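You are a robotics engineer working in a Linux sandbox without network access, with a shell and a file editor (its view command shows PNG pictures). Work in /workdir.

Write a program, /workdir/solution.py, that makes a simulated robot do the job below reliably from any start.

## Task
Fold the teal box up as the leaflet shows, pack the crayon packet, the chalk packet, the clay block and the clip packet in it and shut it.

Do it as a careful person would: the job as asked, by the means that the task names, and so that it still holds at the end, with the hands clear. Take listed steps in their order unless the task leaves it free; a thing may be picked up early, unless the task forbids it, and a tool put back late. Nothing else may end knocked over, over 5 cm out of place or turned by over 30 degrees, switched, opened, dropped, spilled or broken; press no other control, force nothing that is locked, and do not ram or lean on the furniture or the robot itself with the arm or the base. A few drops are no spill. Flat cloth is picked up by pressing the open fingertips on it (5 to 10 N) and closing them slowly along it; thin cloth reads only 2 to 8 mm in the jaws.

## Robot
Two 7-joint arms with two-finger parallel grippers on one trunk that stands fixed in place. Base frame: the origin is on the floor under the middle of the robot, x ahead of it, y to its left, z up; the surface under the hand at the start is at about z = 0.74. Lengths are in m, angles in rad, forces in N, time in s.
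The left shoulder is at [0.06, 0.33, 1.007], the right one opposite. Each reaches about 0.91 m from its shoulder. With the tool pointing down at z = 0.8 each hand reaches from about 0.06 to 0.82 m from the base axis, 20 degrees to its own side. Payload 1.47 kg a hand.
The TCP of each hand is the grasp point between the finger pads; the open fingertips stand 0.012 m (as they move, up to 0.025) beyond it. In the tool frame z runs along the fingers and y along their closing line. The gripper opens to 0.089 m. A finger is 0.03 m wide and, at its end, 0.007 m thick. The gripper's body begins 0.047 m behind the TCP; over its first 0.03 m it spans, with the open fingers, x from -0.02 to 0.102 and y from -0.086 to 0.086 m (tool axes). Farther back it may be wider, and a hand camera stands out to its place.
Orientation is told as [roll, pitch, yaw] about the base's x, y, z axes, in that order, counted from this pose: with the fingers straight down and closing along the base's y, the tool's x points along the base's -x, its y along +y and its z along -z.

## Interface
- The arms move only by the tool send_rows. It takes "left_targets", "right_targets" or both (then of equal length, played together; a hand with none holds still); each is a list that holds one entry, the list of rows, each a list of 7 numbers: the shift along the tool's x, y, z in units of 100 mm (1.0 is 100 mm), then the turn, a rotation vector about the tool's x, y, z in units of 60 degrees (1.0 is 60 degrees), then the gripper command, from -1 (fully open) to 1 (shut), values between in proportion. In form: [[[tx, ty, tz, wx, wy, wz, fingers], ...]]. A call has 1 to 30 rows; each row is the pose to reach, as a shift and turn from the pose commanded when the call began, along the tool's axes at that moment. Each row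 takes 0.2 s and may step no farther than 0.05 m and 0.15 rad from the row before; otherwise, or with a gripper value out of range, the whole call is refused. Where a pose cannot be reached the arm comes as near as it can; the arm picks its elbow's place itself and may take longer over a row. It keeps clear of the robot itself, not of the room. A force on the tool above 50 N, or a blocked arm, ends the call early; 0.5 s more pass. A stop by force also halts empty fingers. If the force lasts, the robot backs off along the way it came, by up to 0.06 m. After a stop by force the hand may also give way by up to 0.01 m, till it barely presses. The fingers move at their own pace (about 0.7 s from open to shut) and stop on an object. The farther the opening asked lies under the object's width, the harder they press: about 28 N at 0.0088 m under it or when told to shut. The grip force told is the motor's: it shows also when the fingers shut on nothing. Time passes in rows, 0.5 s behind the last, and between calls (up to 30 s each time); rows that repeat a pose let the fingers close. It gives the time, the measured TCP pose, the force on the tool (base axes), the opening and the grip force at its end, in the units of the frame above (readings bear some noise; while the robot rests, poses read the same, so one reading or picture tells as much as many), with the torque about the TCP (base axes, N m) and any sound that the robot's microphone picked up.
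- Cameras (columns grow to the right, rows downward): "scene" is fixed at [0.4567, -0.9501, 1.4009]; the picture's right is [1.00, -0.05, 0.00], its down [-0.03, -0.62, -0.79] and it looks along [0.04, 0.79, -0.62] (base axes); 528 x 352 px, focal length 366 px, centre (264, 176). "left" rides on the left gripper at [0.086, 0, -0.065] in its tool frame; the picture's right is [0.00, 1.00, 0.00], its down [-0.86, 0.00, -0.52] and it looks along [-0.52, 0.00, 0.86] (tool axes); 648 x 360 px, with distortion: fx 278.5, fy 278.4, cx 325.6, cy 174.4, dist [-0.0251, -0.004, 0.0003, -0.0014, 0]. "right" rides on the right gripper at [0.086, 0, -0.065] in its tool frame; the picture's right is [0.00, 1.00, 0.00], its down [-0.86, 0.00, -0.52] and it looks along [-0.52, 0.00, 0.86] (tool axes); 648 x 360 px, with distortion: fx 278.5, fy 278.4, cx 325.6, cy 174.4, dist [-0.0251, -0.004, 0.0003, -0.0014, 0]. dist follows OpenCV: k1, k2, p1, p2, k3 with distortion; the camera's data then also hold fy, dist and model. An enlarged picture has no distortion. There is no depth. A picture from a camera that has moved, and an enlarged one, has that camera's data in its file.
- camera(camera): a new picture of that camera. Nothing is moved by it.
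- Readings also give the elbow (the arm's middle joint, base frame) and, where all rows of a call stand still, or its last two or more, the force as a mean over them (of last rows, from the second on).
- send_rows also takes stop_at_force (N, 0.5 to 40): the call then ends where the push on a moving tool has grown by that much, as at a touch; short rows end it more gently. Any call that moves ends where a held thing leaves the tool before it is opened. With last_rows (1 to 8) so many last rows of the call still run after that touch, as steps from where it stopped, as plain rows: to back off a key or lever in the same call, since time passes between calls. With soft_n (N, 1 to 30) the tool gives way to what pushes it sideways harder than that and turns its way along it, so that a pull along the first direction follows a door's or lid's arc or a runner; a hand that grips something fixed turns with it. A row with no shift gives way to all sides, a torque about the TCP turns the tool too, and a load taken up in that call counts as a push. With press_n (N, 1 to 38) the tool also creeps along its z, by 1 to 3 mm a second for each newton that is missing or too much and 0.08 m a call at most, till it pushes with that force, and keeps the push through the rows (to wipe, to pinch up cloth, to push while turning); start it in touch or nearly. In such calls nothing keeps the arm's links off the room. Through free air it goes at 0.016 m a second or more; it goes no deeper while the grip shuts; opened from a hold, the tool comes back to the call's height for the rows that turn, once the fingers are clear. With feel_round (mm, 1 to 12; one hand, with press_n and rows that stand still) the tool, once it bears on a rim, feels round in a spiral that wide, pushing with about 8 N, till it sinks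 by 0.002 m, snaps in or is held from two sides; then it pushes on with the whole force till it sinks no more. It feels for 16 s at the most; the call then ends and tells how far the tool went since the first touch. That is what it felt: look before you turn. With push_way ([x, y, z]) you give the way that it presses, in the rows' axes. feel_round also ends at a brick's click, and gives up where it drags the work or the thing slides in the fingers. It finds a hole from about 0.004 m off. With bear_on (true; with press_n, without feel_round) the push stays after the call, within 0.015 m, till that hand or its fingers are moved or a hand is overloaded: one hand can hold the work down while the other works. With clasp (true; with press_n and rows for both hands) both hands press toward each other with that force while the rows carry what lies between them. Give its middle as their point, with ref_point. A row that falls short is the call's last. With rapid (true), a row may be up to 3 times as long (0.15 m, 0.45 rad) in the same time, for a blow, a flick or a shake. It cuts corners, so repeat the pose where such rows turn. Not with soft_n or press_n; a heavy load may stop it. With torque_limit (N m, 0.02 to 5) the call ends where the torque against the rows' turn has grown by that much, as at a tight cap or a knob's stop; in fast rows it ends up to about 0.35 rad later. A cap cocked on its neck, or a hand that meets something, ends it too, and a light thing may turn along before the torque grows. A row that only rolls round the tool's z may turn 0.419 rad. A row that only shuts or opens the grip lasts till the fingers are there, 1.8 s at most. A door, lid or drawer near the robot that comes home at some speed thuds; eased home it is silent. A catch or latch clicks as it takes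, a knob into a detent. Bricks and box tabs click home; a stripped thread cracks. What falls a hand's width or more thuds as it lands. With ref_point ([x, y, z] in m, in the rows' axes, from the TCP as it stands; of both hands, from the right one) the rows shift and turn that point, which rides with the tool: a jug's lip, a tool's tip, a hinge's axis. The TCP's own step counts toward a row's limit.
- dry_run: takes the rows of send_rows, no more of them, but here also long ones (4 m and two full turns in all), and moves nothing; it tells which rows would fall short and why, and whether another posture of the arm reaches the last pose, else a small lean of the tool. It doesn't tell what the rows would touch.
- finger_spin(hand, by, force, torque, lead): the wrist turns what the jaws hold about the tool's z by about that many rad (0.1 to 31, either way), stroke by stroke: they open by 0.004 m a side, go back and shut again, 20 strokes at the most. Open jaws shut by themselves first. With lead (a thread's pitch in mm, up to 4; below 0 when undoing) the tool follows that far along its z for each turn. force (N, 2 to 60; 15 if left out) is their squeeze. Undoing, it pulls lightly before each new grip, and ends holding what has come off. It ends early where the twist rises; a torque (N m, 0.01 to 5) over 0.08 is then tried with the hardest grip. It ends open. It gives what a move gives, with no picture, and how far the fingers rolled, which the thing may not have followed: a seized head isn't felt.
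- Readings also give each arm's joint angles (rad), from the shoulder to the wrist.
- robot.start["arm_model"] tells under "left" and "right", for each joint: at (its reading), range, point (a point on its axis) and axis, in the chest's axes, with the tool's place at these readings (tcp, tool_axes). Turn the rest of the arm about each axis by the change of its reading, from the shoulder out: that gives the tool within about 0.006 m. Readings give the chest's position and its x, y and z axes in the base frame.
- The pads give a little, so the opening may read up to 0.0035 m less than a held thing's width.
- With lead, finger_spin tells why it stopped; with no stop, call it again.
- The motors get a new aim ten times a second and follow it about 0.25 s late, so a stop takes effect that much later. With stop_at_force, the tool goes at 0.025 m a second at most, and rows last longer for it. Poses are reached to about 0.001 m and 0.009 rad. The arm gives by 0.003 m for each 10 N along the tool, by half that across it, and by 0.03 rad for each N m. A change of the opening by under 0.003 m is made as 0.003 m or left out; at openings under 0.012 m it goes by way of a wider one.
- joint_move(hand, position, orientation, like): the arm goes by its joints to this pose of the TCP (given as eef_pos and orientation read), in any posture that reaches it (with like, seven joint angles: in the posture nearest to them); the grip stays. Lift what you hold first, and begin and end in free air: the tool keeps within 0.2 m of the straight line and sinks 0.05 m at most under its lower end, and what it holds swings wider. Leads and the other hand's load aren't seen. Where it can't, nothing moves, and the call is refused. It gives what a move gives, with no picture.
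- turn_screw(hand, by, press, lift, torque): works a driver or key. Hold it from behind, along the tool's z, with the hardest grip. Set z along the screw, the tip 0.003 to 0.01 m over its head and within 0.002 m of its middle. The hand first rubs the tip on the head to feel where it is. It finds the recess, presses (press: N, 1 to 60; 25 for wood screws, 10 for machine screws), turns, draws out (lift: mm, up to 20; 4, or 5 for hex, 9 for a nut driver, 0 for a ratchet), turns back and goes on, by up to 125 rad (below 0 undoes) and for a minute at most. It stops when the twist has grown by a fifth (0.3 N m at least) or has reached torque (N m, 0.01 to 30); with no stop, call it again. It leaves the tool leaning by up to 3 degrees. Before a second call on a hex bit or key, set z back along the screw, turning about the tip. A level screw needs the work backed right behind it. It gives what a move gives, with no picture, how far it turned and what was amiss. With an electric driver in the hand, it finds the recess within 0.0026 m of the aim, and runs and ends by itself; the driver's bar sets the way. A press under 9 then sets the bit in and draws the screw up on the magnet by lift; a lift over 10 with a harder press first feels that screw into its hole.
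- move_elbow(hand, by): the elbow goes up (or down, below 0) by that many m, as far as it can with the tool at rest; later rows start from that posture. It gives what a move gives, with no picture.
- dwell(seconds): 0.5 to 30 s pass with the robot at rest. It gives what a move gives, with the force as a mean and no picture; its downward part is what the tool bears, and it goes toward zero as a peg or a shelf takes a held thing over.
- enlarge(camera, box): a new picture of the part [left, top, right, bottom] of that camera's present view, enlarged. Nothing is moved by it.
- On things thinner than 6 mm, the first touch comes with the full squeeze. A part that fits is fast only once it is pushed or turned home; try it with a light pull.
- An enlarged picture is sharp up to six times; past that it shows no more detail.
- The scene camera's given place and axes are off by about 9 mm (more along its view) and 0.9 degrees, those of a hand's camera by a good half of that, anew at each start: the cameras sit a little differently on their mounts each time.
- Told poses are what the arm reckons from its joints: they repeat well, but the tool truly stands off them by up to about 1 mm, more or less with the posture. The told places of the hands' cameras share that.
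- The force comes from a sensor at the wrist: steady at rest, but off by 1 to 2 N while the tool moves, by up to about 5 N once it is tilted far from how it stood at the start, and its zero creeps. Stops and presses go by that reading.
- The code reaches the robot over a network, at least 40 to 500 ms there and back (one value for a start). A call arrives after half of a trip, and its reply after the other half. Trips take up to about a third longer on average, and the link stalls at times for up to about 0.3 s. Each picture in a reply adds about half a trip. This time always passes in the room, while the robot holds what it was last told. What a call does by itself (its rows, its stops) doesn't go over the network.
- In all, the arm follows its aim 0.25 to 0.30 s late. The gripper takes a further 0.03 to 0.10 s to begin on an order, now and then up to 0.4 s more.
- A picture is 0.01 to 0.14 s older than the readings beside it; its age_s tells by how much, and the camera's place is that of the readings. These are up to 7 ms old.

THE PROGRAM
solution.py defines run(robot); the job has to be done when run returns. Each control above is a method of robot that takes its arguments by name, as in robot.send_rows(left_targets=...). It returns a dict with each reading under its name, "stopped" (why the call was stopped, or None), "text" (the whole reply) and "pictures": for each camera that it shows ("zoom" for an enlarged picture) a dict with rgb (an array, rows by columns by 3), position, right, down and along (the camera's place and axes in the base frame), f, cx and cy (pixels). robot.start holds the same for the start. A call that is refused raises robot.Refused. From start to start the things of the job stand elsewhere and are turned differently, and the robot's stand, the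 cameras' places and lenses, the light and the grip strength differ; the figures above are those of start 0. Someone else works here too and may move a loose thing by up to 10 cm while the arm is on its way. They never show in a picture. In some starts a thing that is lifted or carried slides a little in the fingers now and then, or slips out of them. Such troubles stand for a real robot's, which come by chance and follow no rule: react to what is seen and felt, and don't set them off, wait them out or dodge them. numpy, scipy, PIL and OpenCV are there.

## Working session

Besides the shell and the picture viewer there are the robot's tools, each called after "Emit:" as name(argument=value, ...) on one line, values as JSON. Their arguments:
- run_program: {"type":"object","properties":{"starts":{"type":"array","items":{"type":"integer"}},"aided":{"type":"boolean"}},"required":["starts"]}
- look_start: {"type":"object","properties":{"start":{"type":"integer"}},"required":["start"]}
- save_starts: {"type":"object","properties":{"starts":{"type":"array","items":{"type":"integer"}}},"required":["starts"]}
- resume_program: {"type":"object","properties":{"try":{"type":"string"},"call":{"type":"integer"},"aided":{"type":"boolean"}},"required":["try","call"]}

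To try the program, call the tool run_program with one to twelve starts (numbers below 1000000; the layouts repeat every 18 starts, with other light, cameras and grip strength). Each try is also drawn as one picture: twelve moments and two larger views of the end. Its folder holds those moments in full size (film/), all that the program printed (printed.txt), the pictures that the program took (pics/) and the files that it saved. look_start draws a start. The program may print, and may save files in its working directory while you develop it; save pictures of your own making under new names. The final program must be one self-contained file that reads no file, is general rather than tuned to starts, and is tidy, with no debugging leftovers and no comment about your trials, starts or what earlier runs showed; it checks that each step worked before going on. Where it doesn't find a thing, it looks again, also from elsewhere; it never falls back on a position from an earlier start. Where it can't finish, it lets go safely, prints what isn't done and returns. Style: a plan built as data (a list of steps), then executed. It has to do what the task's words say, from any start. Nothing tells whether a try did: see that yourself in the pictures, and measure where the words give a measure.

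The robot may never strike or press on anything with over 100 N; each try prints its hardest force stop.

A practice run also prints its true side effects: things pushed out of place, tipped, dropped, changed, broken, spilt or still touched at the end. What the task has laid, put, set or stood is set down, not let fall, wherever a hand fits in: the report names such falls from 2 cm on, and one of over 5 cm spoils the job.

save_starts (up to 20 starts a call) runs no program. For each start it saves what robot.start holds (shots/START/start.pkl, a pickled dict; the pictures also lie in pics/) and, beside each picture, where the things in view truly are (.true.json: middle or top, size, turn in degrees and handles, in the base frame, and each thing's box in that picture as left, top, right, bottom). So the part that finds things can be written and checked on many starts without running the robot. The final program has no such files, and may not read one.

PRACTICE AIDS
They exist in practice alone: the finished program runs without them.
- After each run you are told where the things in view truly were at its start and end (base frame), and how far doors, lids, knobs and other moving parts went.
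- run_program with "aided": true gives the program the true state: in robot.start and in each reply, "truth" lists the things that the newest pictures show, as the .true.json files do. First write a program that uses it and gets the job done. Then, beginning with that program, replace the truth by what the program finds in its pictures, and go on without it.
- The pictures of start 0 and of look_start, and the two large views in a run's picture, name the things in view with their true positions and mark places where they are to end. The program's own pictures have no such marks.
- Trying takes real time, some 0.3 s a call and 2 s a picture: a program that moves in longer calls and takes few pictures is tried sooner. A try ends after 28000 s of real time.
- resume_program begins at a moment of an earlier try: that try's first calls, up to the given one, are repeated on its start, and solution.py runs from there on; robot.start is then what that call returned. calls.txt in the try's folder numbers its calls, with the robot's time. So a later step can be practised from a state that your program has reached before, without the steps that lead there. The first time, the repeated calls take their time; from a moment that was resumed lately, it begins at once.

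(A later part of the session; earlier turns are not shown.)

```bash
cd /workdir && sed -n '/^class TableMap/,/^Packet\|^PACKETS/p' src/b2_table.py; for r in runs/066_start*; do echo $r $(awk '/STEP 2 /{print l; exit} /LOOK/{l=$4" "$5" "$6}' $r/log.txt) "|" $(awk '/STEP 4 /{print l; exit} /LOOK/{l=$4" "$5" "$6}' $r/log.txt) $(awk '/STEP/{s=$3} /out of reach/{print s substr($3,1,1)}' $r/log.txt | sort | uniq -c | tr -s ' \n' ' '); done
```

```text
class TableMap:
    """Where the table's near edge runs, and how far each spot lies from the things that stand on it."""

    CELL = 4
    CORNER = np.array([100.0, -900.0])

    def __init__(self, views, box):
        cells = np.moveaxis(np.mgrid[:230, :360], 0, -1)
        ground = np.concatenate([self.CORNER + self.CELL * cells, np.full((230, 360, 1), TABLE)], axis=-1)
        top, free, taken = np.zeros((3, 230, 360), bool)
        for view in views:
            pixels = view.project(ground)
            lit_wood = view.wood & (view.rgb[..., 1] > 0.65 * WOOD[1])
            lit, wood, dark = (view.read(layer, pixels) > 0.5 for layer in (lit_wood, view.table, view.dark))
            covered = box.covers(view, pixels.reshape(-1, 2)).reshape(wood.shape)
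            top |= lit
            free |= wood | ndimage.binary_dilation(covered, iterations=3)
            taken |= view.shows(pixels, 3) & ~dark
        free = largest_patch(ndimage.binary_opening(ndimage.binary_closing(free), iterations=2))
        top = ndimage.binary_opening(top, iterations=3)
        self.edge = np.percentile(ground[top.argmax(axis=0), 0, 0][top.any(axis=0)], 25)
        self.things = ndimage.binary_opening(taken & ~free & (ground[..., 0] > self.edge + 16), iterations=2)
        self.to_things = self.CELL * (ndimage.distance_transform_edt(~self.things)
                                      - ndimage.distance_transform_edt(self.things))

    def clearance(self, points):
        cells = np.moveaxis((points - self.CORNER) / self.CELL, -1, 0)
        return ndimage.map_coordinates(self.to_things, cells, order=1, mode="nearest")

    def trouble(self, places, room, margin=0):
        """By how many mm a box at these places lacks room, table under it, or the arms' reach."""
        def laid(points):
            spots = (places[:, :1] + 1j * places[:, 1:2]
                     + np.exp(1j * np.radians(places[:, 2:])) * (np.asarray(points, float)[:, :2] @ [1, 1j]))
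            return np.stack([spots.real, spots.imag], axis=-1)

        def past_limits(hand, spots):
            return np.linalg.norm(laid(spots) - SHOULDER[hand][:2], axis=-1) - np.array(spots)[:, 2]

        outline = np.concatenate([np.linspace(a, b, 9) for a, b in zip(room.outline, np.roll(room.outline, 1, 0))])
        crowded = margin - self.clearance(laid(np.concatenate([outline, 0.6 * outline]))).min(axis=1)
        overhang = margin + self.edge - laid([(-105, 90), (-105, -90), (-80, -300)])[..., 0].min(axis=1)
        far = margin + past_limits("left", room.left_reaches).max(axis=1)
        near = margin - past_limits("right", room.right_reaches).min(axis=1)
        askew = 2 * np.maximum(-8 - wrapped(places[:, 2]), wrapped(places[:, 2]) - room.most_yaw)
        return np.maximum([2 * crowded, overhang, far, near, askew], 0).sum(axis=0)

    def best_place(self, room):
        places = np.mgrid[350:571:5, -330:-69:5, -8:17:4].reshape(3, -1).T.astype(float)
        unease = (((places - (470, -110, 0)) / (30, 60, 5)) ** 2).sum(axis=1)
        return places[np.argmin(self.trouble(places, room) + 0.5 * self.trouble(places, room, 10) + unease)]


Packet = namedtuple("Packet", "size hue hue_span pale slot")
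runs/066_start36 477.8 -206.8 7.4 | 482.2 -216.1 8.9
runs/066_start37 478.9 -232.3 4.1 | 474.0 -238.0 3.4 1 88 6 8l
runs/066_start39 466.0 -202.0 354.7 | 466.8 -207.4 356.2
runs/066_start41 486.6 -154.9 9.3 | 489.2 -160.0 10.8
runs/066_start44 367.9 -160.9 4.7 | 381.3 -168.3 2.7
runs/066_start45 514.3 -70.8 -1.7 | 533.2 -84.3 6.0 6 3r
runs/066_start46 472.0 -109.9 3.2 | 480.7 -119.2 5.8
runs/066_start48 474.8 -174.4 -0.2 | 474.0 -180.1 -0.7
```

```bash
cd /workdir && ls && wc -l src/*.py && cat src/d_job.py
```

```text
body.py
build.py
d_job_open_stroke.py
dev.py
ed.py
ev.py
head.py
hs.py
lg.sh
lib0.py
lib1.py
lk.py
main.py
mk9.sh
mock.py
mont.py
p1.py
p2.py
p2b.py
p3.py
pics
ps.py
rect.py
res.py
runs
sh.sh
shots
solution.py
src
src_bak_051
start0
t1.py
t10.py
t11.py
t12.py
t13.py
t2.py
t3.py
t4.py
t5.py
t6.py
t7.py
t8.py
t9.py
tail.py
tm.py
topv.py
truthlib.py
v
vt.py
  102 src/a_base.py
  153 src/b2_table.py
  284 src/b_vision.py
  173 src/c_arms.py
  503 src/d_job.py
  263 src/e_pack.py
   15 src/survey_main.py
 1493 total
# ---------------------------------------------------------------- the job

Hold = namedtuple("Hold", "hand spot lean width camera", defaults=(30, None))
Crease = namedtuple("Crease", "prise_at lift_at push_at camera push rest lean dwell")
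# The outline that has to be clear; points (u, v, limit) that must not lie too far from the left
# shoulder or too near to the right one; and how far the box may be turned.
Room = namedtuple("Room", "outline left_reaches right_reaches most_yaw")

CREASES = {
    "right side": Crease(50, 50, -20, -V, 162, 83, 12, 8),
    "left side": Crease(50, 50, -20, -V, 167, 83, 12, 8),
    "left wing": Crease(-215, -262, -262, -V, 168, 86, 12, 5),
    "right wing": Crease(-215, -262, -262, -V, 167, 86, 12, 5),
    "flap": Crease(0, 0, 0, U, 121, 55, 20, 3),
}
ROOM_FOR_FRONT = Room([(30, 232), (110, 218), (195, 150), (195, -150), (155, -290), (95, -361), (-95, -361),
                       (-155, -290), (-195, -150), (-195, 150), (-110, 218), (-30, 232)],
                      [(0, 50, 690)], [(-200, 50, 225), (-160, 0, 215), (-110, -135, 215)], 8)
ROOM_FOR_WING = Room([(120, 110), (150, 60), (195, -170), (195, -300), (95, -361), (-95, -361), (-155, -290),
                      (-120, 110)], [(-45, -180, 770)], [(0, -200, 200)], 12)
ROOM_FOR_LID = Room([(120, 110), (150, 60), (130, -300), (95, -390), (-95, -390), (-195, -300), (-195, -170),
                     (-120, 110)], [(48, -38, 690), (50, -175, 800), (0, -180, 770)],
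                    [(-190, -262, 232), (-152, -215, 225)], 16)
OVERVIEW = {"left": (480, 230, 1090), "right": (460, -230, 1090)}
CALIBRATION = {"right": ((V, (0, -150, 170)), (U, (0, -20, 150)), (-V, (0, -170, 170))),
               "left": ((V, (0, 190, 170)), (-V, (-20, 120, 190)), (U, (-20, 110, 150)))}
FRONT = ("front wall", "wall top", "inner wall")
FRONT_STATES = {"rolled": (90, 85, 94), "raised": (42, 32, 8), "sprung": (51, 56, 38), "bent": (42, 48, 16),
                "curled": (0, 25, 8), "prised": (0, 12, 0), "flat": (0, 0, 0)}
BACK = ("back wall", "lid")
BACK_STATES = {"raised": (41, 6), "low": (33, 6), "high": (49, 8), "sagged": (22, 6), "lifted": (13, 6),
               "flat": (0, 0)}
LID_STATES = {"shut": (89, 92), "ajar": (85, 80), "gaping": (70, 60), "sprung": (50, 45), "pushed": (48, 25),
              "raised": (41, 6)}
MISMATCH_LIMIT = 1100
CARRY = 70


class Job:
    def __init__(self, robot):
        self.robot, self.arms = robot, Arms(robot)
        self.mounts = {hand: Mount() for hand in HANDS}
        self.box = None
        self.states = []    # how the panels being folded may have come to stand
        self.doubt = {}     # how far the panels' angles may be off
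        self.table = self.room = self.home = None
        self.held = self.carried = None
        self.push = {}
        self.placings = dict.fromkeys(PACKETS.values(), 0)
        self.finger_room = dict.fromkeys(PACKETS.values(), 19)

    def at(self, axes, point, anchor=(0, 0, 0)):
        """The tool pose that brings the tool's `anchor` to a point of the box frame."""
        return self.box.pose @ frame(axes, np.asarray(point, float) - axes @ anchor)

    def way(self, direction):
        return self.box.pose[:3, :3] @ direction

    def in_box(self, points):
        return carry(np.linalg.inv(self.box.pose), points)

    def follow(self, hand, path, **options):
        if not self.arms.move(hand, path, **options):
            raise Failed(f"the {hand} hand was stopped: {self.arms.reply['stopped'] or 'out of reach'}")

    def has_card(self, hand):
        return 1 < self.arms.width(hand) < 6

    @property
    def lid_is_up(self):
        return self.box.angles["back wall"] > 10

    # ------------------------------------------------------------ looking

    def view(self, hand):
        return View(self.robot.camera(camera=hand)["pictures"][hand], self.mounts[hand])

    def overview(self, hand, shift=(0, 0, 0)):
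        self.arms.travel(hand, frame(aim(U, -31 * U), np.add(OVERVIEW[hand], shift)), OPEN, height=300)
        return self.view(hand)

    def lookout(self, hand, hold=None):
        """A pose at the hand's own end of the box, from where it sees the box."""
        hold = hold or self.held
        if hand == "left":
            pose = self.at(aim(U, 20 * V), (75, 135, 200))
            stretch = (pose[:3, 3] - SHOULDER[hand]) * (1, 1, 0)
            return shifted(pose, min(0, 690 - np.linalg.norm(stretch)) * unit(stretch))
        if self.lid_is_up:
            return self.at(aim(-V), (0, -260, 260))
        return self.at(aim(-V), (0, min(-170, hold.spot[1] - 160) if hold else -170, 170))

    def stand_by(self, *hands):
        self.station({hand: (self.lookout(hand), OPEN) for hand in hands})

    def station(self, goals):
        """Takes the hands to their poses and openings; the one that makes way for the other goes first."""
        def leeway(hand):
            return np.linalg.norm(goals[hand][0][:2, 3] - self.arms.aimed[OTHER[hand]][:2, 3])

        for hand in sorted(goals, key=leeway, reverse=True):
            height = min(goals[hand][0][2, 3] - TABLE, 260 if hand == "right" else 170)
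            self.arms.settle(hand, *goals[hand], height=max(height, 110))

    def begin(self, names, states):
        """Notes which panels are about to be folded, and how they may come to stand."""
        self.states = [dict(zip(names, state)) for state in states]
        self.doubt.update(dict.fromkeys(names, 10))

    def finish(self, doubt):
        for name in self.states[0]:
            self.doubt[name] = doubt
        self.doubt = {name: value for name, value in self.doubt.items() if value}
        self.states = []

    def fit(self, box, view, slack):
        guesses = [box, *map(box.folded, self.states)]
        if self.states:
            box = guesses[np.argmin([mismatch(guess, view) + 15 * index for index, guess in enumerate(guesses)])]
        return fit_box(box, [view], self.doubt, (slack, slack / 2, slack / 4, 3), slack)

    def search(self, view, yaws):
        box = search_box(self.box and self.box.angles, view, yaws)
        return box and self.fit(box, view, 30)

    def fits(self, box, view, leeway=1):
        return box is not None and box.error < 1.5 * leeway and mismatch(box, view) < MISMATCH_LIMIT * leeway

    def sees_box(self, view):
        """Brings the box up to date from a picture, if that shows it well enough."""
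        box = self.fit(self.box, view, 16)
        if not self.fits(box, view):
            box = self.search(view, self.box.place[2] + np.arange(-40, 41, 10))
            if not self.fits(box, view):
                return False
        self.box = box
        return True

    def look(self, hand, expected=()):
        """Looks at the box; `expected` are the angles that the panels being folded should have now."""
        if expected:
            self.box.angles.update(zip(self.states[0], expected))
        if not self.sees_box(self.view(hand)):
            raise Failed("the box does not look as expected")

    def check_home(self):
        if self.box.distance(self.home) > 35:
            raise Failed("the box has left its place")

    def find_box(self):
        """Finds the box from above, wherever it lies. Gives the overviews, by hand."""
        yaws = self.box.place[2] + np.arange(-45, 46, 15) if self.table else np.arange(0, 360, 15)
        for shift in ((0, 0, 0), (50, 80, 30), (-50, -100, 30)):
            views = {hand: self.overview(hand, shift) for hand in HANDS}
            for view in (views["right"], views["left"]):
                box = self.search(view, yaws)
                if self.fits(box, view, leeway=3):
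                    self.box = box
                    return views
        raise Failed("the box was not found")

    def survey(self):
        """Finds the blank, and from it how each camera sits on its hand."""
        self.mounts = {hand: Mount() for hand in HANDS}
        overviews, places = self.find_box(), {}
        for hand, spots in CALIBRATION.items():
            views = [overviews[hand]]
            for camera, point in spots:
                self.arms.travel(hand, frame(aim(camera), carry(self.box.pose, point)), OPEN)
                views.append(self.view(hand))
            box = fit_box(self.box, views, {}, (20, 10, 5, 3, 3), mount=self.mounts[hand])
            if not all(self.fits(box, view) for view in views):
                raise Failed("the pictures of the blank do not agree")
            self.box, places[hand] = box, box.place
        if self.box.distance(places["right"]) > 12:
            raise Failed("the cameras do not agree")
        for hand in HANDS:
            self.mounts[hand].in_room[:2] = (places[OTHER[hand]] - places[hand])[:2] / 2
        self.table = TableMap(overviews.values(), self.box)

    # ------------------------------------------------------------ holding and sliding

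    def bearing_on(self, hold, height):
        """The pose that has the holding fingers' lowest corner `height` above the table."""
        axes = aim(-hold.lean if hold.camera is None else hold.camera, hold.lean)
        return self.at(axes, (*hold.spot, height), flank(axes, hold.lean, hold.width))

    def hold(self, hold):
        """Presses the card to the table with one hand, and takes the other to where it can watch."""
        if hold is self.held:
            return
        self.release()
        hand, watcher = hold.hand, OTHER[hold.hand]

        def check_place():
            planned = self.box.place
            self.look(watcher)
            self.check_home()
            if self.box.distance(planned) > 15:
                raise Failed("the box has moved")

        self.station({watcher: (self.lookout(watcher, hold), OPEN), hand: (self.bearing_on(hold, 70), hold.width)})
        check_place()
        free = self.bearing_on(hold, 8)
        self.follow(hand, [(free, hold.width)], speed=60, stop_at_force=8)
        unloaded = self.arms.force(hand)[2]
        # The arm yields away from its shoulder under load, so it presses slightly toward it.
        down = -Z - 0.4 * unit((free[:3, 3] - SHOULDER[hand]) * (1, 1, 0))
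        touching = shifted(free, -5 * Z)
        self.arms.pressing[hand] = (free, free)
        self.held = hold
        self.follow(hand, [(touching, hold.width), (shifted(touching, 8 * down), hold.width)], speed=25, rest=2)
        force = self.arms.force(hand)[2] - unloaded
        pressed = shifted(touching, (8 + np.clip((30 - force) / max(force / 7, 1.1), 0, 19)) * down)
        self.follow(hand, [(pressed, hold.width)], speed=25, rest=2)
        self.arms.pressing[hand] = (free, pressed)
        if self.arms.force(hand)[2] - unloaded < 15:
            raise Failed("the holding hand does not press")
        check_place()

    def release(self):
        self.held = None
        for hand in list(self.arms.pressing):
            free, _ = self.arms.pressing.pop(hand)
            opening = self.arms.opening[hand]
            self.arms.move(hand, [(free, opening), (shifted(free, 65 * Z), opening)], speed=80)

    def make_room(self, room):
        """Moves the box to where the hands have room around it and can reach it."""
        self.room = room
        self.release()
        goal = self.table.best_place(room)
        for tolerance in (2, 3, 5, 8, 12, 16):
            self.stand_by(*HANDS)
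            self.look("left" if self.lid_is_up else "right")
            trouble = self.table.trouble(np.array([self.box.place, goal]), room)
            if trouble[0] < trouble[1] + tolerance or self.box.distance(goal) < 2 + tolerance:
                self.home = self.box.place
                return
            if self.box.angles["front wall"] > 80:
                self.tow(goal)
            else:
                self.drag(goal)
        raise Failed("the box does not slide into place")

    def slide(self, hands, goal, overshoot, speed):
        """Moves the hands as if they were fixed to the box while it goes to the goal."""
        start = self.box.place
        step = np.append(goal[:2] - start[:2], wrapped(goal[2] - start[2]))
        parts = np.linspace(0, 1 + overshoot, 2 + int(self.box.distance(goal) / 20))[1:]
        moves = [table_frame(*start + part * step) @ np.linalg.inv(self.box.pose) for part in parts]
        self.arms.move_both({hand: [(move @ self.arms.aimed[hand], self.arms.opening[hand]) for move in moves]
                             for hand in hands}, speed=speed, rest=1)
        self.box = Box(start + step, self.box.angles)

    def drag(self, goal):
        """Drags the card under the fingertips of both hands; it lags a little, for it follows only friction."""
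        front = 170 if self.box.angles["front wall"] < 10 else 20
        back = next((v for v in (-320, -280, -230) if carry(self.box.pose, v * V)[0] > self.table.edge + 45), -170)

        def fingertips(height):
            return {hand: [(self.at(aim(camera), (0, v, height), tip(60)), 60)]
                    for hand, camera, v in (("left", U, front), ("right", -V, back))}

        self.station({hand: path[0] for hand, path in fingertips(70).items()})
        if not self.arms.move_both(fingertips(8), speed=60, stop_at_force=8):
            raise Failed("a hand landed on something")
        self.arms.move_both(fingertips(-2), speed=30)
        self.slide(HANDS, goal, 0.08 + 4 / self.box.distance(goal), speed=25)
        self.arms.move_both(fingertips(70), speed=120)

    def tow(self, goal):
        """Takes the box by its front wall and slides it."""
        hand = "left"

        def astride(height, width):
            return [(self.at(aim(U), (0, 83.5, height), tip(10)), width)]

        self.arms.travel(hand, *astride(70, 40)[0])
        self.follow(hand, astride(32, 40), speed=60, stop_at_force=5)
        if not 5 < self.arms.grip(hand, 0) < 15:
            raise Failed("the front wall was missed")
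        self.slide([hand], goal, 0, speed=50)
        self.arms.grip(hand, 36)
        self.arms.nudge(hand, 50 * Z, speed=100)

    # ------------------------------------------------------------ folding

    def prise(self, hand, edge, outward, camera, arc, force, width, away):
        """Presses a finger pad against a flat panel's edge, lifts the edge along the arc and lets it go."""
        axes = aim(camera, 6 * outward)
        finger = pad(axes, outward, width)
        self.arms.travel(hand, self.at(axes, edge + 6 * outward + 12 * Z, finger), width)
        beside = self.at(axes, edge + 6 * outward - 3 * Z, finger)
        self.follow(hand, [(beside, width)], speed=25, rest=1, stop_at_force=30)
        on_table = shifted(beside, (self.arms.pose(hand)[2, 3] - beside[2, 3] - 0.3) * Z)
        start = shifted(on_table, self.way(-8 * outward))
        self.follow(hand, [(on_table, width), (start, width)], speed=25)
        path = [(shifted(start, self.way(inward * -outward + up * Z)), width) for inward, up in arc]
        self.follow(hand, path, wait=7, press_n=force, push_way=list(start[:3, :3].T @ self.way(-outward)))
        overrun = (path[-1][0][:3, 3] - self.arms.pose(hand)[:3, 3]) @ self.way(outward)
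        if overrun > 25:
            raise Failed("the edge slipped off the finger")
        self.arms.nudge(hand, self.way(away), speed=80, rest=1)
        self.arms.recount(hand)

    def crease(self, name):
        """Folds a side, a wing or the flap so far over that it springs back to where it belongs."""
        hand, panel, crease = "right", PANELS[name], CREASES[name]
        outward, length = panel.outward, panel.length
        across = 1 - np.abs(outward) - Z
        hinge = panel.hinge * np.abs(outward)
        axes = aim(crease.camera, crease.lean * outward)

        def touch(angle, extra=(0, 0, 0)):
            """The pad lifts the panel's edge first; past upright its tip pushes on the panel's back."""
            along = np.interp(angle, (45, 120), (crease.lift_at, crease.push_at))
            back = hinge + along * across + CARD / 2 * (Z + raised(outward, angle - 90))
            edge = back + length * raised(outward, angle)
            if angle < 90 - crease.lean:
                point = edge + axes[:, 2] * min(14, edge[2] - 4)
            else:
                point = edge - 14 * raised(outward, angle)
            return self.at(axes, point + extra, pad(axes, outward, 30)), 30

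        def sweep(first, last):
            return [touch(angle) for angle in np.linspace(first, last, int(abs(last - first) / 12) + 2)]

        def bypass():
            """Goes round the holding hand."""
            if across[1]:
                point = hinge + (length + 5) * outward + 130 * Z + min(-130, self.held.spot[1] - 120) * V
                self.arms.travel(hand, self.at(aim(crease.camera), point), 44)

        self.begin([name], [[angle] for angle in sorted(range(0, 121, 10), key=lambda a: abs(a - crease.rest))])
        if self.box.angles[name] < crease.rest:
            bypass()
            start = max(18, self.box.angles[name])
            if self.box.angles[name] < 18:
                angles = np.radians([1.5, 3.5, 6, 9, 13, 17, 22, 27, 32, 37, 42])
                arc = zip(length * (1 - np.cos(angles)), length * np.sin(angles))
                self.prise(hand, hinge + crease.prise_at * across + length * outward, outward, crease.camera,
                           arc, 14, 44, 28 * outward - 10 * Z)
                self.follow(hand, [touch(start, 9 * outward)], speed=80)
            else:
                self.arms.travel(hand, touch(start, 12 * outward)[0], 30)
            for ear in (child for child in PANELS if PANELS[child].parent == name):
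                self.box.angles[ear], self.doubt[ear] = -16, 15
            push, end = self.push.get(name, crease.push), crease.rest - 10
            self.follow(hand, sweep(start, push), speed=80, rest=1)
            self.arms.dwell(crease.dwell)
            self.follow(hand, sweep(push, end) + [touch(end, 45 * Z)], speed=100)
            bypass()
            self.stand_by(hand)
            self.look(hand, [crease.rest + 4])
            lack = crease.rest - self.box.angles[name]
            if lack > 0:
                if lack < 20:
                    self.push[name] = min(push + 1.2 * (lack + 1), crease.push + 12)
                raise Failed(f"the {name} stands at only {self.box.angles[name]:.0f} degrees")
        self.finish(doubt=2)

    def twist_ear(self, name):
        """Takes an ear by its upper edge and turns it about its hinge, well past square."""
        hand, ear = "right", PANELS[name]
        outward = PANELS[ear.parent].outward
        sense = np.cross(outward, ear.outward)[2]
        axes = aim(-sense * V, 2 * outward)

        def grasp(angle, width, height=29):
            swing = turn(-axes[:, 2], sense * angle)
            return self.at(swing @ axes, ear.hinge - height * axes[:, 2] + 52 * swing @ ear.outward, tip(0)), width

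        self.begin([name], [[angle] for angle in range(-40, 91, 10)])
        start = max(self.box.angles[name], -20)
        self.arms.travel(hand, grasp(start, 56, 66)[0], 56)
        self.follow(hand, [grasp(start, 56)], speed=80, stop_at_force=8)
        self.follow(hand, [grasp(start, 0)], rest=3)
        if not self.has_card(hand):
            raise Failed(f"the {name} was missed")
        self.follow(hand, [grasp(angle, 0) for angle in np.linspace(start, 150, 23)], rest=25)
        kept = self.has_card(hand)
        self.follow(hand, [grasp(angle, 0) for angle in np.linspace(150, 90, 9)[1:]])
        self.follow(hand, [grasp(90, 24)], rest=1)
        self.follow(hand, [grasp(90, 24, 72)], speed=100)
        self.stand_by(hand)
        self.look(hand, [85])
        if self.box.angles[name] < 60 or not kept:
            raise Failed(f"the {name} did not fold in")
        self.box.angles[name] = 87
        self.finish(doubt=0)

    def raise_front(self):
        """Curls the inner wall up, takes it between the fingers and pulls the front wall up by it."""
        hand, hinge = "left", PANELS["front wall"].hinge

        def grasp(angle, lean, width=0, height=31):
            point = hinge + 53.1 * raised(V, angle) + (height - 2.5 * min(1, angle / 30)) * raised(V, 90 - lean)
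            return self.at(aim(U, lean * V), point, tip(0)), width

        self.begin(FRONT, FRONT_STATES.values())
        if self.box.angles["front wall"] > 25:
            return
        if self.box.angles["wall top"] < 9:
            heights = np.array([1.5, 3, 5, *range(8, 53, 4)])
            self.prise(hand, 196.5 * V, V, U, zip(0.0085 * heights ** 2, heights), 15, 36, 42 * V - 25 * Z)
        axes = aim(U, 15 * V)
        curl = [(self.at(axes, (0, v, z), pad(axes, V, 36)), 36)
                for v, z in ((206, 22), (203, 3), (192, 3), (187, 7), (181, 19), (171, 30), (159, 38), (149, 41))]
        self.arms.travel(hand, *curl[0], height=25 if self.box.angles["wall top"] < 9 else 110)
        self.follow(hand, curl[1:], speed=60, rest=1)
        self.follow(hand, [grasp(0, 15, 24, 40), grasp(0, 15, 16), grasp(0, 15)], rest=3)
        if not self.has_card(hand):
            raise Failed("the inner wall was missed")
        self.follow(hand, [grasp(angle, 15 - angle / 6) for angle in np.linspace(0, 90, 13)], speed=80, rest=5)
        self.follow(hand, [grasp(90 - 68 * part, -30 * part) for part in np.linspace(0, 1, 9)], speed=80, rest=10)
        self.follow(hand, [grasp(32, -20), grasp(38, -10), grasp(38, -10, 30)], speed=80, rest=3)
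        self.follow(hand, [grasp(38, -10, 30, 76)], speed=100)
        self.stand_by(hand)
        self.look(hand, FRONT_STATES["raised"])
        if self.box.angles["front wall"] < 25:
            raise Failed("the front wall did not come up")

    def roll_front(self):
        """Pushes the front wall upright, rolls the inner wall down inside it and clicks its tabs home."""
        hand = "left"

        def stroke(*waypoints):
            return [(self.at(aim(U, lean * V), (0, v, z), pad(aim(U, lean * V), -V, width)), width)
                    for v, z, width, lean in waypoints]

        self.begin(FRONT, FRONT_STATES.values())
        if self.box.angles["front wall"] < 80:
            self.arms.clicks = 0
            self.arms.travel(hand, *stroke((185, 58, 50, 25))[0])
            self.follow(hand, stroke((150, 58, 50, 25), (110, 68, 50, 35), (80, 79, 52, 45)), speed=80)
            self.follow(hand, stroke((57, 79, 52, 47), (50, 69, 51, 34), (47, 57, 49, 22), (47, 46, 46, 14),
                                     (49, 35, 43, 9), (53, 23, 39, 5), (57, 13, 35, 0), (60, 6, 32, 0)),
                        speed=40, rest=1)
            for pinch in ((65, 5, 25, 0), (72, 6, 18, 0), (82, 8, 0, 0), (85, 12, 0, 0), (87, 16, 0, 0),
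                          (89, 20, 0, 0)):
                self.follow(hand, stroke(pinch), speed=50, rest=2)
                if self.arms.width(hand) < 13:
                    break
            self.follow(hand, stroke((68, 14, 30, 0)), speed=80, rest=1)
            self.follow(hand, stroke((68, 80, 30, 0)), speed=80)
            self.stand_by(hand)
            self.look(hand, FRONT_STATES["rolled"])
            if self.box.angles["front wall"] < 80:
                raise Failed("the inner wall sprang back")
        self.arms.travel(hand, self.at(aim(V), (0, 82, 64), tip(60)), 60, height=100)
        for height in (52, 46, 42):
            self.follow(hand, [(self.at(aim(V), (0, 82, height), tip(60)), 60)], speed=30, rest=2)
            if height < 50 and self.arms.clicks >= 2:
                break
        self.arms.nudge(hand, 40 * Z, speed=80)
        self.stand_by(hand)
        self.look(hand, FRONT_STATES["rolled"])
        if not self.arms.clicks or self.box.angles["front wall"] < 80:
            raise Failed("the tabs did not click home")
        self.box.angles.update(zip(FRONT, FRONT_STATES["rolled"]))
        self.finish(doubt=0)

    @staticmethod
    def on_lid(angle, reach):
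        """A point on the lid's outer face; the back wall takes up the first 90 degrees of `angle`."""
        return (PANELS["back wall"].hinge + 53.1 * raised(-V, min(angle, 90)) + reach * raised(-V, angle)
                + CARD / 2 * raised(-V, angle - 90))

    def raise_back(self):
        """Lifts lid and back wall by the flap, then pushes them upright to crease the back wall."""
        hand, pusher = "right", aim(-V, -25 * V)

        def grasp(angle, width=0, height=18):
            axes = aim(U, (angle - 20) * V)
            point = PANELS["back wall"].hinge + 215.5 * raised(-V, angle) - height * axes[:, 2]
            return self.at(axes, point, tip(0)), width

        def push(angle, extra=(0, 0, 0)):
            point = self.on_lid(angle, 162.5) + 28 * pusher[:, 2] if angle < 65 else self.on_lid(angle, 134.5)
            return self.at(pusher, point + extra, flank(pusher, V, 50)), 50

        self.begin(BACK, BACK_STATES.values())
        if not self.lid_is_up:
            self.arms.travel(hand, grasp(0, 46, 58)[0], 46)
            self.follow(hand, [grasp(0, 46)], speed=80, stop_at_force=8)
            self.follow(hand, [grasp(0)], rest=3)
            if not self.has_card(hand):
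                raise Failed("the flap was missed")
            self.follow(hand, [grasp(angle) for angle in np.linspace(0, 62, 11)], speed=120, rest=1)
            self.follow(hand, [grasp(angle) for angle in (50, 40, 30)] + [grasp(30, 50)], speed=100, rest=1)
            self.follow(hand, [grasp(30, 50, 65)], speed=100)
            self.box.angles.update(zip(BACK, BACK_STATES["lifted"]))
        start = self.box.angles["back wall"] + self.box.angles["lid"] - 2
        self.arms.travel(hand, push(start, -35 * V)[0], 50, height=220)
        self.follow(hand, [push(angle) for angle in np.linspace(start, 105, 13)], speed=120, rest=8)
        self.follow(hand, [push(angle) for angle in np.linspace(105, 40, 10)] + [push(40, -30 * V)], speed=150)
        self.release()
        self.stand_by(*HANDS)
        self.look("left", BACK_STATES["raised"])
        if self.box.angles["back wall"] < 25:
            raise Failed("the back wall did not stay up")
        self.finish(doubt=5)
```

```bash
cd /workdir && cat src/b2_table.py src/c_arms.py src/a_base.py
```

```text
# ---------------------------------------------------------------- the table and the packets

class TableMap:
    """Where the table's near edge runs, and how far each spot lies from the things that stand on it."""

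    CELL = 4
    CORNER = np.array([100.0, -900.0])

    def __init__(self, views, box):
        cells = np.moveaxis(np.mgrid[:230, :360], 0, -1)
        ground = np.concatenate([self.CORNER + self.CELL * cells, np.full((230, 360, 1), TABLE)], axis=-1)
        top, free, taken = np.zeros((3, 230, 360), bool)
        for view in views:
            pixels = view.project(ground)
            lit_wood = view.wood & (view.rgb[..., 1] > 0.65 * WOOD[1])
            lit, wood, dark = (view.read(layer, pixels) > 0.5 for layer in (lit_wood, view.table, view.dark))
            covered = box.covers(view, pixels.reshape(-1, 2)).reshape(wood.shape)
            top |= lit
            free |= wood | ndimage.binary_dilation(covered, iterations=3)
            taken |= view.shows(pixels, 3) & ~dark
        free = largest_patch(ndimage.binary_opening(ndimage.binary_closing(free), iterations=2))
        top = ndimage.binary_opening(top, iterations=3)
        self.edge = np.percentile(ground[top.argmax(axis=0), 0, 0][top.any(axis=0)], 25)
        self.things = ndimage.binary_opening(taken & ~free & (ground[..., 0] > self.edge + 16), iterations=2)
        self.to_things = self.CELL * (ndimage.distance_transform_edt(~self.things)
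                                      - ndimage.distance_transform_edt(self.things))

    def clearance(self, points):
        cells = np.moveaxis((points - self.CORNER) / self.CELL, -1, 0)
        return ndimage.map_coordinates(self.to_things, cells, order=1, mode="nearest")

    def trouble(self, places, room, margin=0):
        """By how many mm a box at these places lacks room, table under it, or the arms' reach."""
        def laid(points):
            spots = (places[:, :1] + 1j * places[:, 1:2]
                     + np.exp(1j * np.radians(places[:, 2:])) * (np.asarray(points, float)[:, :2] @ [1, 1j]))
            return np.stack([spots.real, spots.imag], axis=-1)

        def past_limits(hand, spots):
            return np.linalg.norm(laid(spots) - SHOULDER[hand][:2], axis=-1) - np.array(spots)[:, 2]

        outline = np.concatenate([np.linspace(a, b, 9) for a, b in zip(room.outline, np.roll(room.outline, 1, 0))])
        crowded = margin - self.clearance(laid(np.concatenate([outline, 0.6 * outline]))).min(axis=1)
        overhang = margin + self.edge - laid([(-105, 90), (-105, -90), (-80, -300)])[..., 0].min(axis=1)
        far = margin + past_limits("left", room.left_reaches).max(axis=1)
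        near = margin - past_limits("right", room.right_reaches).min(axis=1)
        askew = 2 * np.maximum(-8 - wrapped(places[:, 2]), wrapped(places[:, 2]) - room.most_yaw)
        return np.maximum([2 * crowded, overhang, far, near, askew], 0).sum(axis=0)

    def best_place(self, room):
        places = np.mgrid[350:571:5, -330:-69:5, -8:17:4].reshape(3, -1).T.astype(float)
        unease = (((places - (470, -110, 0)) / (30, 60, 5)) ** 2).sum(axis=1)
        return places[np.argmin(self.trouble(places, room) + 0.5 * self.trouble(places, room, 10) + unease)]


Packet = namedtuple("Packet", "size hue hue_span pale slot")
PACKETS = {
    "crayon packet": Packet((90, 52, 16), 50, 8, 0.42, (-37, 31)),
    "chalk packet": Packet((82, 44, 20), 225, 20, 0.17, (-42, -38)),
    "clay block": Packet((75, 40, 18), 0, 14, 0.17, (43, -38)),
    "clip packet": Packet((60, 40, 18), 125, 24, 0.11, (48, 31)),
}
BOARD = 9.0
Sighting = namedtuple("Sighting", "foot yaw miss")


def packet_patch(view, packet, level):
    """The pixels of a packet's colour that lie together, without its dim mirror images in the fingers."""
    hue, saturation, value = cv2.cvtColor(view.rgb / 255, cv2.COLOR_RGB2HSV).transpose(2, 0, 1)
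    chroma = saturation * value * (np.abs(wrapped(hue - packet.hue)) < packet.hue_span)
    strong = chroma[(chroma > 0.05) & (saturation > packet.pale + 0.07)]
    coloured = chroma > max(0.05, 0.17 * np.percentile(strong, 90) if len(strong) else 0)
    seeds = ndimage.binary_opening(coloured & (saturation > packet.pale + 0.07), iterations=2)
    pixels = np.argwhere(seeds)[:, ::-1]
    ground = view.on_level(pixels, level + packet.size[2])
    on_table = np.linalg.norm(ground[:, :2] - (550, 0), axis=1) < 520
    seeds[pixels[~on_table, 1], pixels[~on_table, 0]] = False
    if not seeds.any():
        return seeds
    middle = view.on_level(np.argwhere(largest_patch(seeds))[:, ::-1], level + packet.size[2]).mean(axis=0)
    apart = np.linalg.norm(ground - middle, axis=1) > packet.size[0]
    seeds[pixels[apart, 1], pixels[apart, 0]] = False
    return ndimage.binary_dilation(seeds, iterations=12,
                                   mask=ndimage.binary_opening(coloured & (saturation > packet.pale)))


def beyond_hull(points, corners):
    """How far each point lies outside the corners' convex hull."""
    hull = corners[cv2.convexHull(np.float32(corners), returnPoints=False)[:, 0]]
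    normals = (np.roll(hull, -1, axis=0) - hull) @ [[0, -1], [1, 0]]
    normals /= np.linalg.norm(normals, axis=1, keepdims=True) + 1e-9
    return (points @ normals.T - (hull * normals).sum(axis=1)).max(axis=1)


def fit_packet(view, packet, rim, level):
    """The place of a packet, lying on this level, whose outline best fits the rim's pixels."""
    block = (np.mgrid[:2, :2, :2].reshape(3, -1).T - (0.5, 0.5, 0)) * packet.size

    def misses(values):
        x, y, yaw, swell = values
        corners = view.project(carry(frame(turn(Z, yaw), (x, y, level)), block))
        return np.append(beyond_hull(rim, corners) - swell, 3 * swell)

    middle, _, angle = cv2.minAreaRect(np.float32(view.on_level(rim, level + 0.7 * packet.size[2])[:, :2]))
    fit = min((least_squares(misses, [*middle, angle + quarter, 0], loss="soft_l1", f_scale=0.7, diff_step=1e-5)
               for quarter in (0, 90)), key=lambda result: result.cost)
    miss = np.percentile(np.abs(fit.fun), 75) + max(0, abs(fit.x[3]) - 1.5)
    return Sighting(np.append(fit.x[:2], level), fit.x[2], miss)


def sight_packet(view, packet, levels=()):
    """Finds a packet by its colour. Gives the middle of its underside and its turn, or None.

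    It lies on one of the `levels`; without them, on what is seen around it or on another packet.
    """
    patch = packet_patch(view, packet, levels[0] if levels else TABLE + BOARD)
    rim = np.argwhere(patch & ~ndimage.binary_erosion(patch))[:, ::-1].astype(float)
    if patch.sum() < 120:
        return None
    rim = rim[(beyond_hull(rim, rim) > -1.5) & view.shows(rim, 4)]
    if len(rim) < 30:
        return None
    if not levels:
        ring = ndimage.binary_dilation(patch, iterations=8) & ~ndimage.binary_dilation(patch, iterations=4)
        ground = TABLE + (CARD if view.teal[ring].mean() > 0.4 else 0 if view.wood[ring].mean() > 0.55 else BOARD)
        levels = ground + np.array([0, 9, 18])
    sightings = [fit_packet(view, packet, rim, level) for level in levels]
    return sightings[0] if sightings[0].miss < 1.5 else min(sightings, key=lambda sighting: sighting.miss)


def rectangle(size, pose, height=0.0):
    """Points along the outline of a rectangle of this length and width, centred on the pose."""
    corners = np.array([(1, 1), (-1, 1), (-1, -1), (1, -1)]) * size[:2] / 2
    points = np.concatenate([np.linspace(a, b, 40) for a, b in zip(corners, np.roll(corners, 1, axis=0))])
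    return carry(pose, np.column_stack([points, np.full(len(points), height)]))


def packet_pose(seen):
    return frame(turn(Z, seen.yaw), seen.foot)


def freeing_shift(packet, seen, hindrances, need):
    """The short way to slide a packet so that it has the room that fingers `need` at its long sides, or None."""
    shifts = np.mgrid[-36:37:3, -36:37:3].reshape(2, -1).T
    local = carry(np.linalg.inv(packet_pose(seen)), hindrances)
    offsets = np.abs(local[local[:, 2] > 5, :2] - shifts[:, None])
    gaps = offsets - np.array(packet.size[:2]) / 2
    room = np.where(offsets[..., 0] < FINGER_HALF_WIDTH + 4, gaps[..., 1], np.inf).min(axis=1)
    lack = np.maximum(0, need + 6 - room) + np.maximum(0, 2 - gaps.max(axis=2).min(axis=1))
    best = shifts[np.argmin(3 * lack + np.linalg.norm(shifts, axis=1))]
    if room[len(shifts) // 2] > need or not best.any():
        return None
    return turn(Z, seen.yaw) @ np.append(best, 0)
# ---------------------------------------------------------------- arms

EASY_PLACE = {"left": (580, 220, 1080), "right": (540, -380, 1080)}
EASY_POSTURE = (0.5, 0.25, -0.45, 1.8, 0.2, 1.1, 0.0)


class Arms:
    """Turns paths of (pose, opening) into rows, and keeps the poses that the robot counts from."""

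    def __init__(self, robot):
        self.robot = robot
        self.reply = robot.start
        self.aimed = {hand: self.pose(hand) for hand in HANDS}
        self.opening = {hand: min(OPEN, self.width(hand)) for hand in HANDS}
        self.pressing = {}
        self.clicks = 0

    def pose(self, hand):
        axes = Rotation.from_euler("xyz", self.reply[hand + "_orientation"]).as_matrix()
        return frame(axes @ np.diag([-1.0, 1.0, -1.0]), 1000 * np.array(self.reply[hand + "_eef_pos"]))

    def width(self, hand):
        return 1000 * self.reply[hand + "_gripper_width"]

    def force(self, hand):
        return np.array(self.reply.get(hand + "_mean force", self.reply[hand + "_contact_force"]))

    def dwell(self, seconds):
        self.reply = self.robot.dwell(seconds=seconds)

    def move(self, hand, path, **options):
        return self.move_both({hand: path}, **options)

    def nudge(self, hand, step, **options):
        return self.move(hand, [(shifted(self.aimed[hand], step), self.opening[hand])], **options)

    def grip(self, hand, opening):
        self.move(hand, [(self.aimed[hand], opening)], rest=3)
        return self.width(hand)

    def move_both(self, paths, speed=200, wait=0, rest=0, chances=5, **options):
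        """Follows the paths side by side. Tells whether they were followed to their ends."""
        last = {hand: (self.aimed[hand], self.opening[hand]) for hand in paths}
        rows = [last] * wait
        for waypoints in zip(*paths.values()):
            goal = dict(zip(paths, waypoints))
            count = max(self._row_count(last[hand][0], goal[hand][0], speed) for hand in paths)
            rows += [{hand: self._between(last[hand], goal[hand], (i + 1) / count) for hand in paths}
                     for i in range(count)]
            last = goal
        return self._play(rows + [last] * rest, chances, options)

    @staticmethod
    def _row_count(start, end, speed):
        angle = Rotation.from_matrix(start[:3, :3].T @ end[:3, :3]).magnitude()
        distance = np.linalg.norm(end[:3, 3] - start[:3, 3])
        return max(1, int(np.ceil(max(distance / (0.2 * speed), angle / 0.145) - 1e-6)))

    @staticmethod
    def _between(start, end, part):
        (first, first_width), (second, second_width) = start, end
        swing = Rotation.from_matrix(first[:3, :3].T @ second[:3, :3]).as_rotvec()
        axes = first[:3, :3] @ Rotation.from_rotvec(swing * part).as_matrix()
        return (frame(axes, first[:3, 3] + part * (second[:3, 3] - first[:3, 3])),
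                first_width + part * (second_width - first_width))

    def _row(self, hand, pose, opening):
        step = np.linalg.inv(self.aimed[hand]) @ pose
        swing = Rotation.from_matrix(step[:3, :3]).as_rotvec(degrees=True)
        return [float(x) for x in (*step[:3, 3] / 100, *swing / 60, np.clip(1 - 2 * opening / OPEN, -1, 1))]

    def _play(self, rows, chances, options):
        count = 1
        while count < min(30, len(rows)):
            if max(np.linalg.norm(self._row(hand, *goal)[3:6]) for hand, goal in rows[count].items()) > 2.8:
                break
            count += 1
        targets = {hand + "_targets": [[self._row(hand, *row[hand]) for row in rows[:count]]] for hand in rows[0]}
        self.reply = reply = self.robot.send_rows(**targets, **options)
        self.clicks += sum(line.count("click") for line in reply["text"].splitlines() if "heard" in line)
        short = re.search(r"(left|right) hand out of reach.*?row (\d+)", reply["text"])
        if reply["stopped"]:
            found = re.search(r"row (\d+)", reply["stopped"])
            count = min(int(found.group(1)), count) - 1 if found else 0
            if not self._after_stop(rows[count]):
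                return False
        else:
            count = min(int(short.group(2)), count) if short else count
            for hand, (pose, opening) in rows[count - 1].items():
                self.aimed[hand] = self.pose(hand) if short and short.group(1) == hand else pose
                self.opening[hand] = opening
                if "press_n" in options:
                    self.recount(hand)
        if count == len(rows):
            return True
        chances -= bool(reply["stopped"] or short)
        rest = {hand: [row[hand] for row in rows[count:]] for hand in rows[0]}
        return chances >= 0 and self.move_both(rest, speed=240, chances=chances, **options)

    def _after_stop(self, row):
        """Both hands now count from where they stand, so a holding hand has to press again.

        Tells whether the path may go on, as it may when card slipped off the fingers or jolted the holding hand.
        """
        reply = self.reply
        self.aimed = {hand: self.pose(hand) for hand in HANDS}
        self.opening.update({hand: opening for hand, (_, opening) in row.items()})
        holders = [hand for hand in self.pressing if hand not in row]
        for hand in holders:
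            self.move(hand, [(self.pressing[hand][1], self.opening[hand])], speed=40)
        self.reply = reply
        return any(words in reply["stopped"] for words in ["held thing", *(f"({hand} hand)" for hand in holders)])

    def _swing(self, hand, goal):
        """The turn about the vertical to the goal's bearing that keeps the last joint in range."""
        start = self.aimed[hand]
        swing = unaim(goal[:3, :3])[0] - unaim(start[:3, :3])[0]
        arm_swing = bearing(goal[:3, 3] - SHOULDER[hand]) - bearing(start[:3, 3] - SHOULDER[hand])
        joint = np.degrees(self.reply[hand + "_joint angles"][6])
        sense = 1 if hand == "left" else -1
        return min(swing + 360 * np.arange(-2, 3), key=lambda s: abs(joint + sense * (s - arm_swing)))

    def travel(self, hand, goal, opening, height=120, speed=230):
        """Goes up to `height` above the table, across, and down to the goal."""
        start = self.aimed[hand]
        (first, first_lean), (_, lean) = unaim(start[:3, :3]), unaim(goal[:3, :3])
        swing = self._swing(hand, goal)
        here, there = (np.append(pose[:2, 3], max(pose[2, 3], TABLE + height)) for pose in (start, goal))
        angle = np.hypot(swing, np.linalg.norm(lean - first_lean))
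        count = int(max(np.linalg.norm(there - here) / (0.19 * speed), angle / 7.8)) + 1
        path = [(frame(start[:3, :3], here), self.opening[hand])] if here[2] > start[2, 3] else []
        for part in np.arange(1, count + 1) / count:
            axes = aim(heading(first + part * swing), first_lean + part * (lean - first_lean))
            path.append((frame(axes, here + part * (there - here)), opening))
        if not self.move(hand, path + [(goal, opening)], speed=speed):
            raise Failed(f"the {hand} hand did not get through")
        if self.recount(hand):
            self.move(hand, [(goal, opening)], speed=60)

    def is_wound_up(self, hand):
        """Whether the wrist has flipped over or a joint has wandered toward its end; both cost reach."""
        joints = np.degrees(self.reply[hand + "_joint angles"])
        leaning_back = joints[1] < -15 and joints[0] > 80
        return joints[5] < -20 or leaning_back or np.abs(joints[[0, 2, 4]]).max() > 115

    def settle(self, hand, goal, opening, height=120):
        """Travels to the goal, and comes there anew if the arm is wound up."""
        self.travel(hand, goal, opening, height)
        if self.is_wound_up(hand):
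            self.unwind(hand)
            self.travel(hand, goal, opening, height)

    def unwind(self, hand):
        """Takes the arm into an easy posture, high above the table."""
        start, opening = self.aimed[hand], self.opening[hand]
        roll = np.degrees(self.reply[hand + "_joint angles"][6]) / (4 if hand == "left" else -4)
        axes = start[:3, :3] @ turn(Z, roll)
        above = np.append(start[:2, 3], max(start[2, 3], TABLE + 200))
        self.move(hand, [(frame(axes, above), opening), (frame(axes, EASY_PLACE[hand]), opening)])
        self.reply = self.robot.joint_move(hand=hand, position=[x / 1000 for x in EASY_PLACE[hand]],
                                           orientation=[0.0, 0.0, np.pi], like=list(EASY_POSTURE))
        self.aimed[hand] = self.pose(hand)

    def recount(self, hand):
        """Counts from where the hand stands if that is off its aim. Tells whether it was."""
        aimed, pose = self.aimed[hand], self.pose(hand)
        if Rotation.from_matrix(aimed[:3, :3].T @ pose[:3, :3]).magnitude() > 0.04:
            self.aimed[hand] = pose
        elif np.linalg.norm(pose[:3, 3] - aimed[:3, 3]) > 2.2:
            self.aimed[hand] = frame(aimed[:3, :3], pose[:3, 3])
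        return self.aimed[hand] is not aimed


"""Fold a roll-end mailer box, pack four packets in it and shut it.

Lengths are in mm and angles in degrees. The box frame has its origin on the table under the
middle of the box's base; U points to the box's left side, V to its front, Z up.
"""
import re
from collections import namedtuple

import cv2
import numpy as np
from scipy import ndimage
from scipy.optimize import least_squares
from scipy.spatial.transform import Rotation

U, V, Z = np.eye(3)
HANDS = ("left", "right")
OTHER = {"left": "right", "right": "left"}
SHOULDER = {"left": np.array([60.0, 330.0, 1007.0]), "right": np.array([60.0, -330.0, 1007.0])}
TABLE = 740.0
OPEN = 89.0
FINGER_HALF_WIDTH = 14.5
FINGER_END = 4.3


class Failed(Exception):
    """A step did not work, and trying again did not help."""


# ---------------------------------------------------------------- geometry

def unit(vector):
    return np.asarray(vector, float) / np.linalg.norm(vector)


def turn(axis, angle):
    return Rotation.from_rotvec(unit(axis) * np.radians(angle)).as_matrix()


def frame(axes, origin):
    pose = np.eye(4)
    pose[:3, :3], pose[:3, 3] = axes, origin
    return pose


def table_frame(x, y, yaw):
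    return frame(turn(Z, yaw), (x, y, TABLE))


def carry(pose, points):
    return np.asarray(points, float) @ pose[:3, :3].T + pose[:3, 3]


def shifted(pose, step):
    return frame(pose[:3, :3], pose[:3, 3] + step)


def bearing(vector):
    return np.degrees(np.arctan2(vector[1], vector[0]))


def heading(angle):
    return turn(Z, angle) @ U


def wrapped(angle, period=360):
    return (angle + period / 2) % period - period / 2


def raised(outward, angle):
    """The direction that stands `angle` above `outward`."""
    return outward * np.cos(np.radians(angle)) + Z * np.sin(np.radians(angle))


def aim(camera, lean=(0, 0, 0)):
    """Tool axes: fingers down, the camera toward `camera`, the wrist tilted by the vector `lean`."""
    upright = np.column_stack([unit(camera), np.cross(unit(camera), Z), -Z])
    return Rotation.from_rotvec(np.radians(np.cross(Z, lean))).as_matrix() @ upright


def unaim(axes):
    """The camera's bearing and the lean from which `aim` makes these axes."""
    up = -axes[:, 2]
    flat = np.hypot(up[0], up[1])
    lean = np.array([up[0], up[1], 0.0]) / max(flat, 1e-9) * np.degrees(np.arctan2(flat, up[2]))
    return bearing(Rotation.from_rotvec(-np.radians(np.cross(Z, lean))).apply(axes[:, 0])), lean


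def tip(width):
    """The point midway between the fingertips, in the tool frame; they swing forward as they close."""
    return Z * (np.sqrt(55 ** 2 - (width / 2 - 9) ** 2) - 30)


def pad(axes, side, width, thickness=0.0):
    """The tip of the finger toward `side`: its pad's edge, or with `thickness` its back's."""
    return tip(width) + V * np.sign(axes[:, 1] @ side) * (width / 2 + thickness)


def flank(axes, side, width):
    """The point between the fingertips' narrow ends that face toward `side`."""
    return tip(width) + U * np.sign(round(axes[:, 0] @ side, 3)) * FINGER_HALF_WIDTH
```

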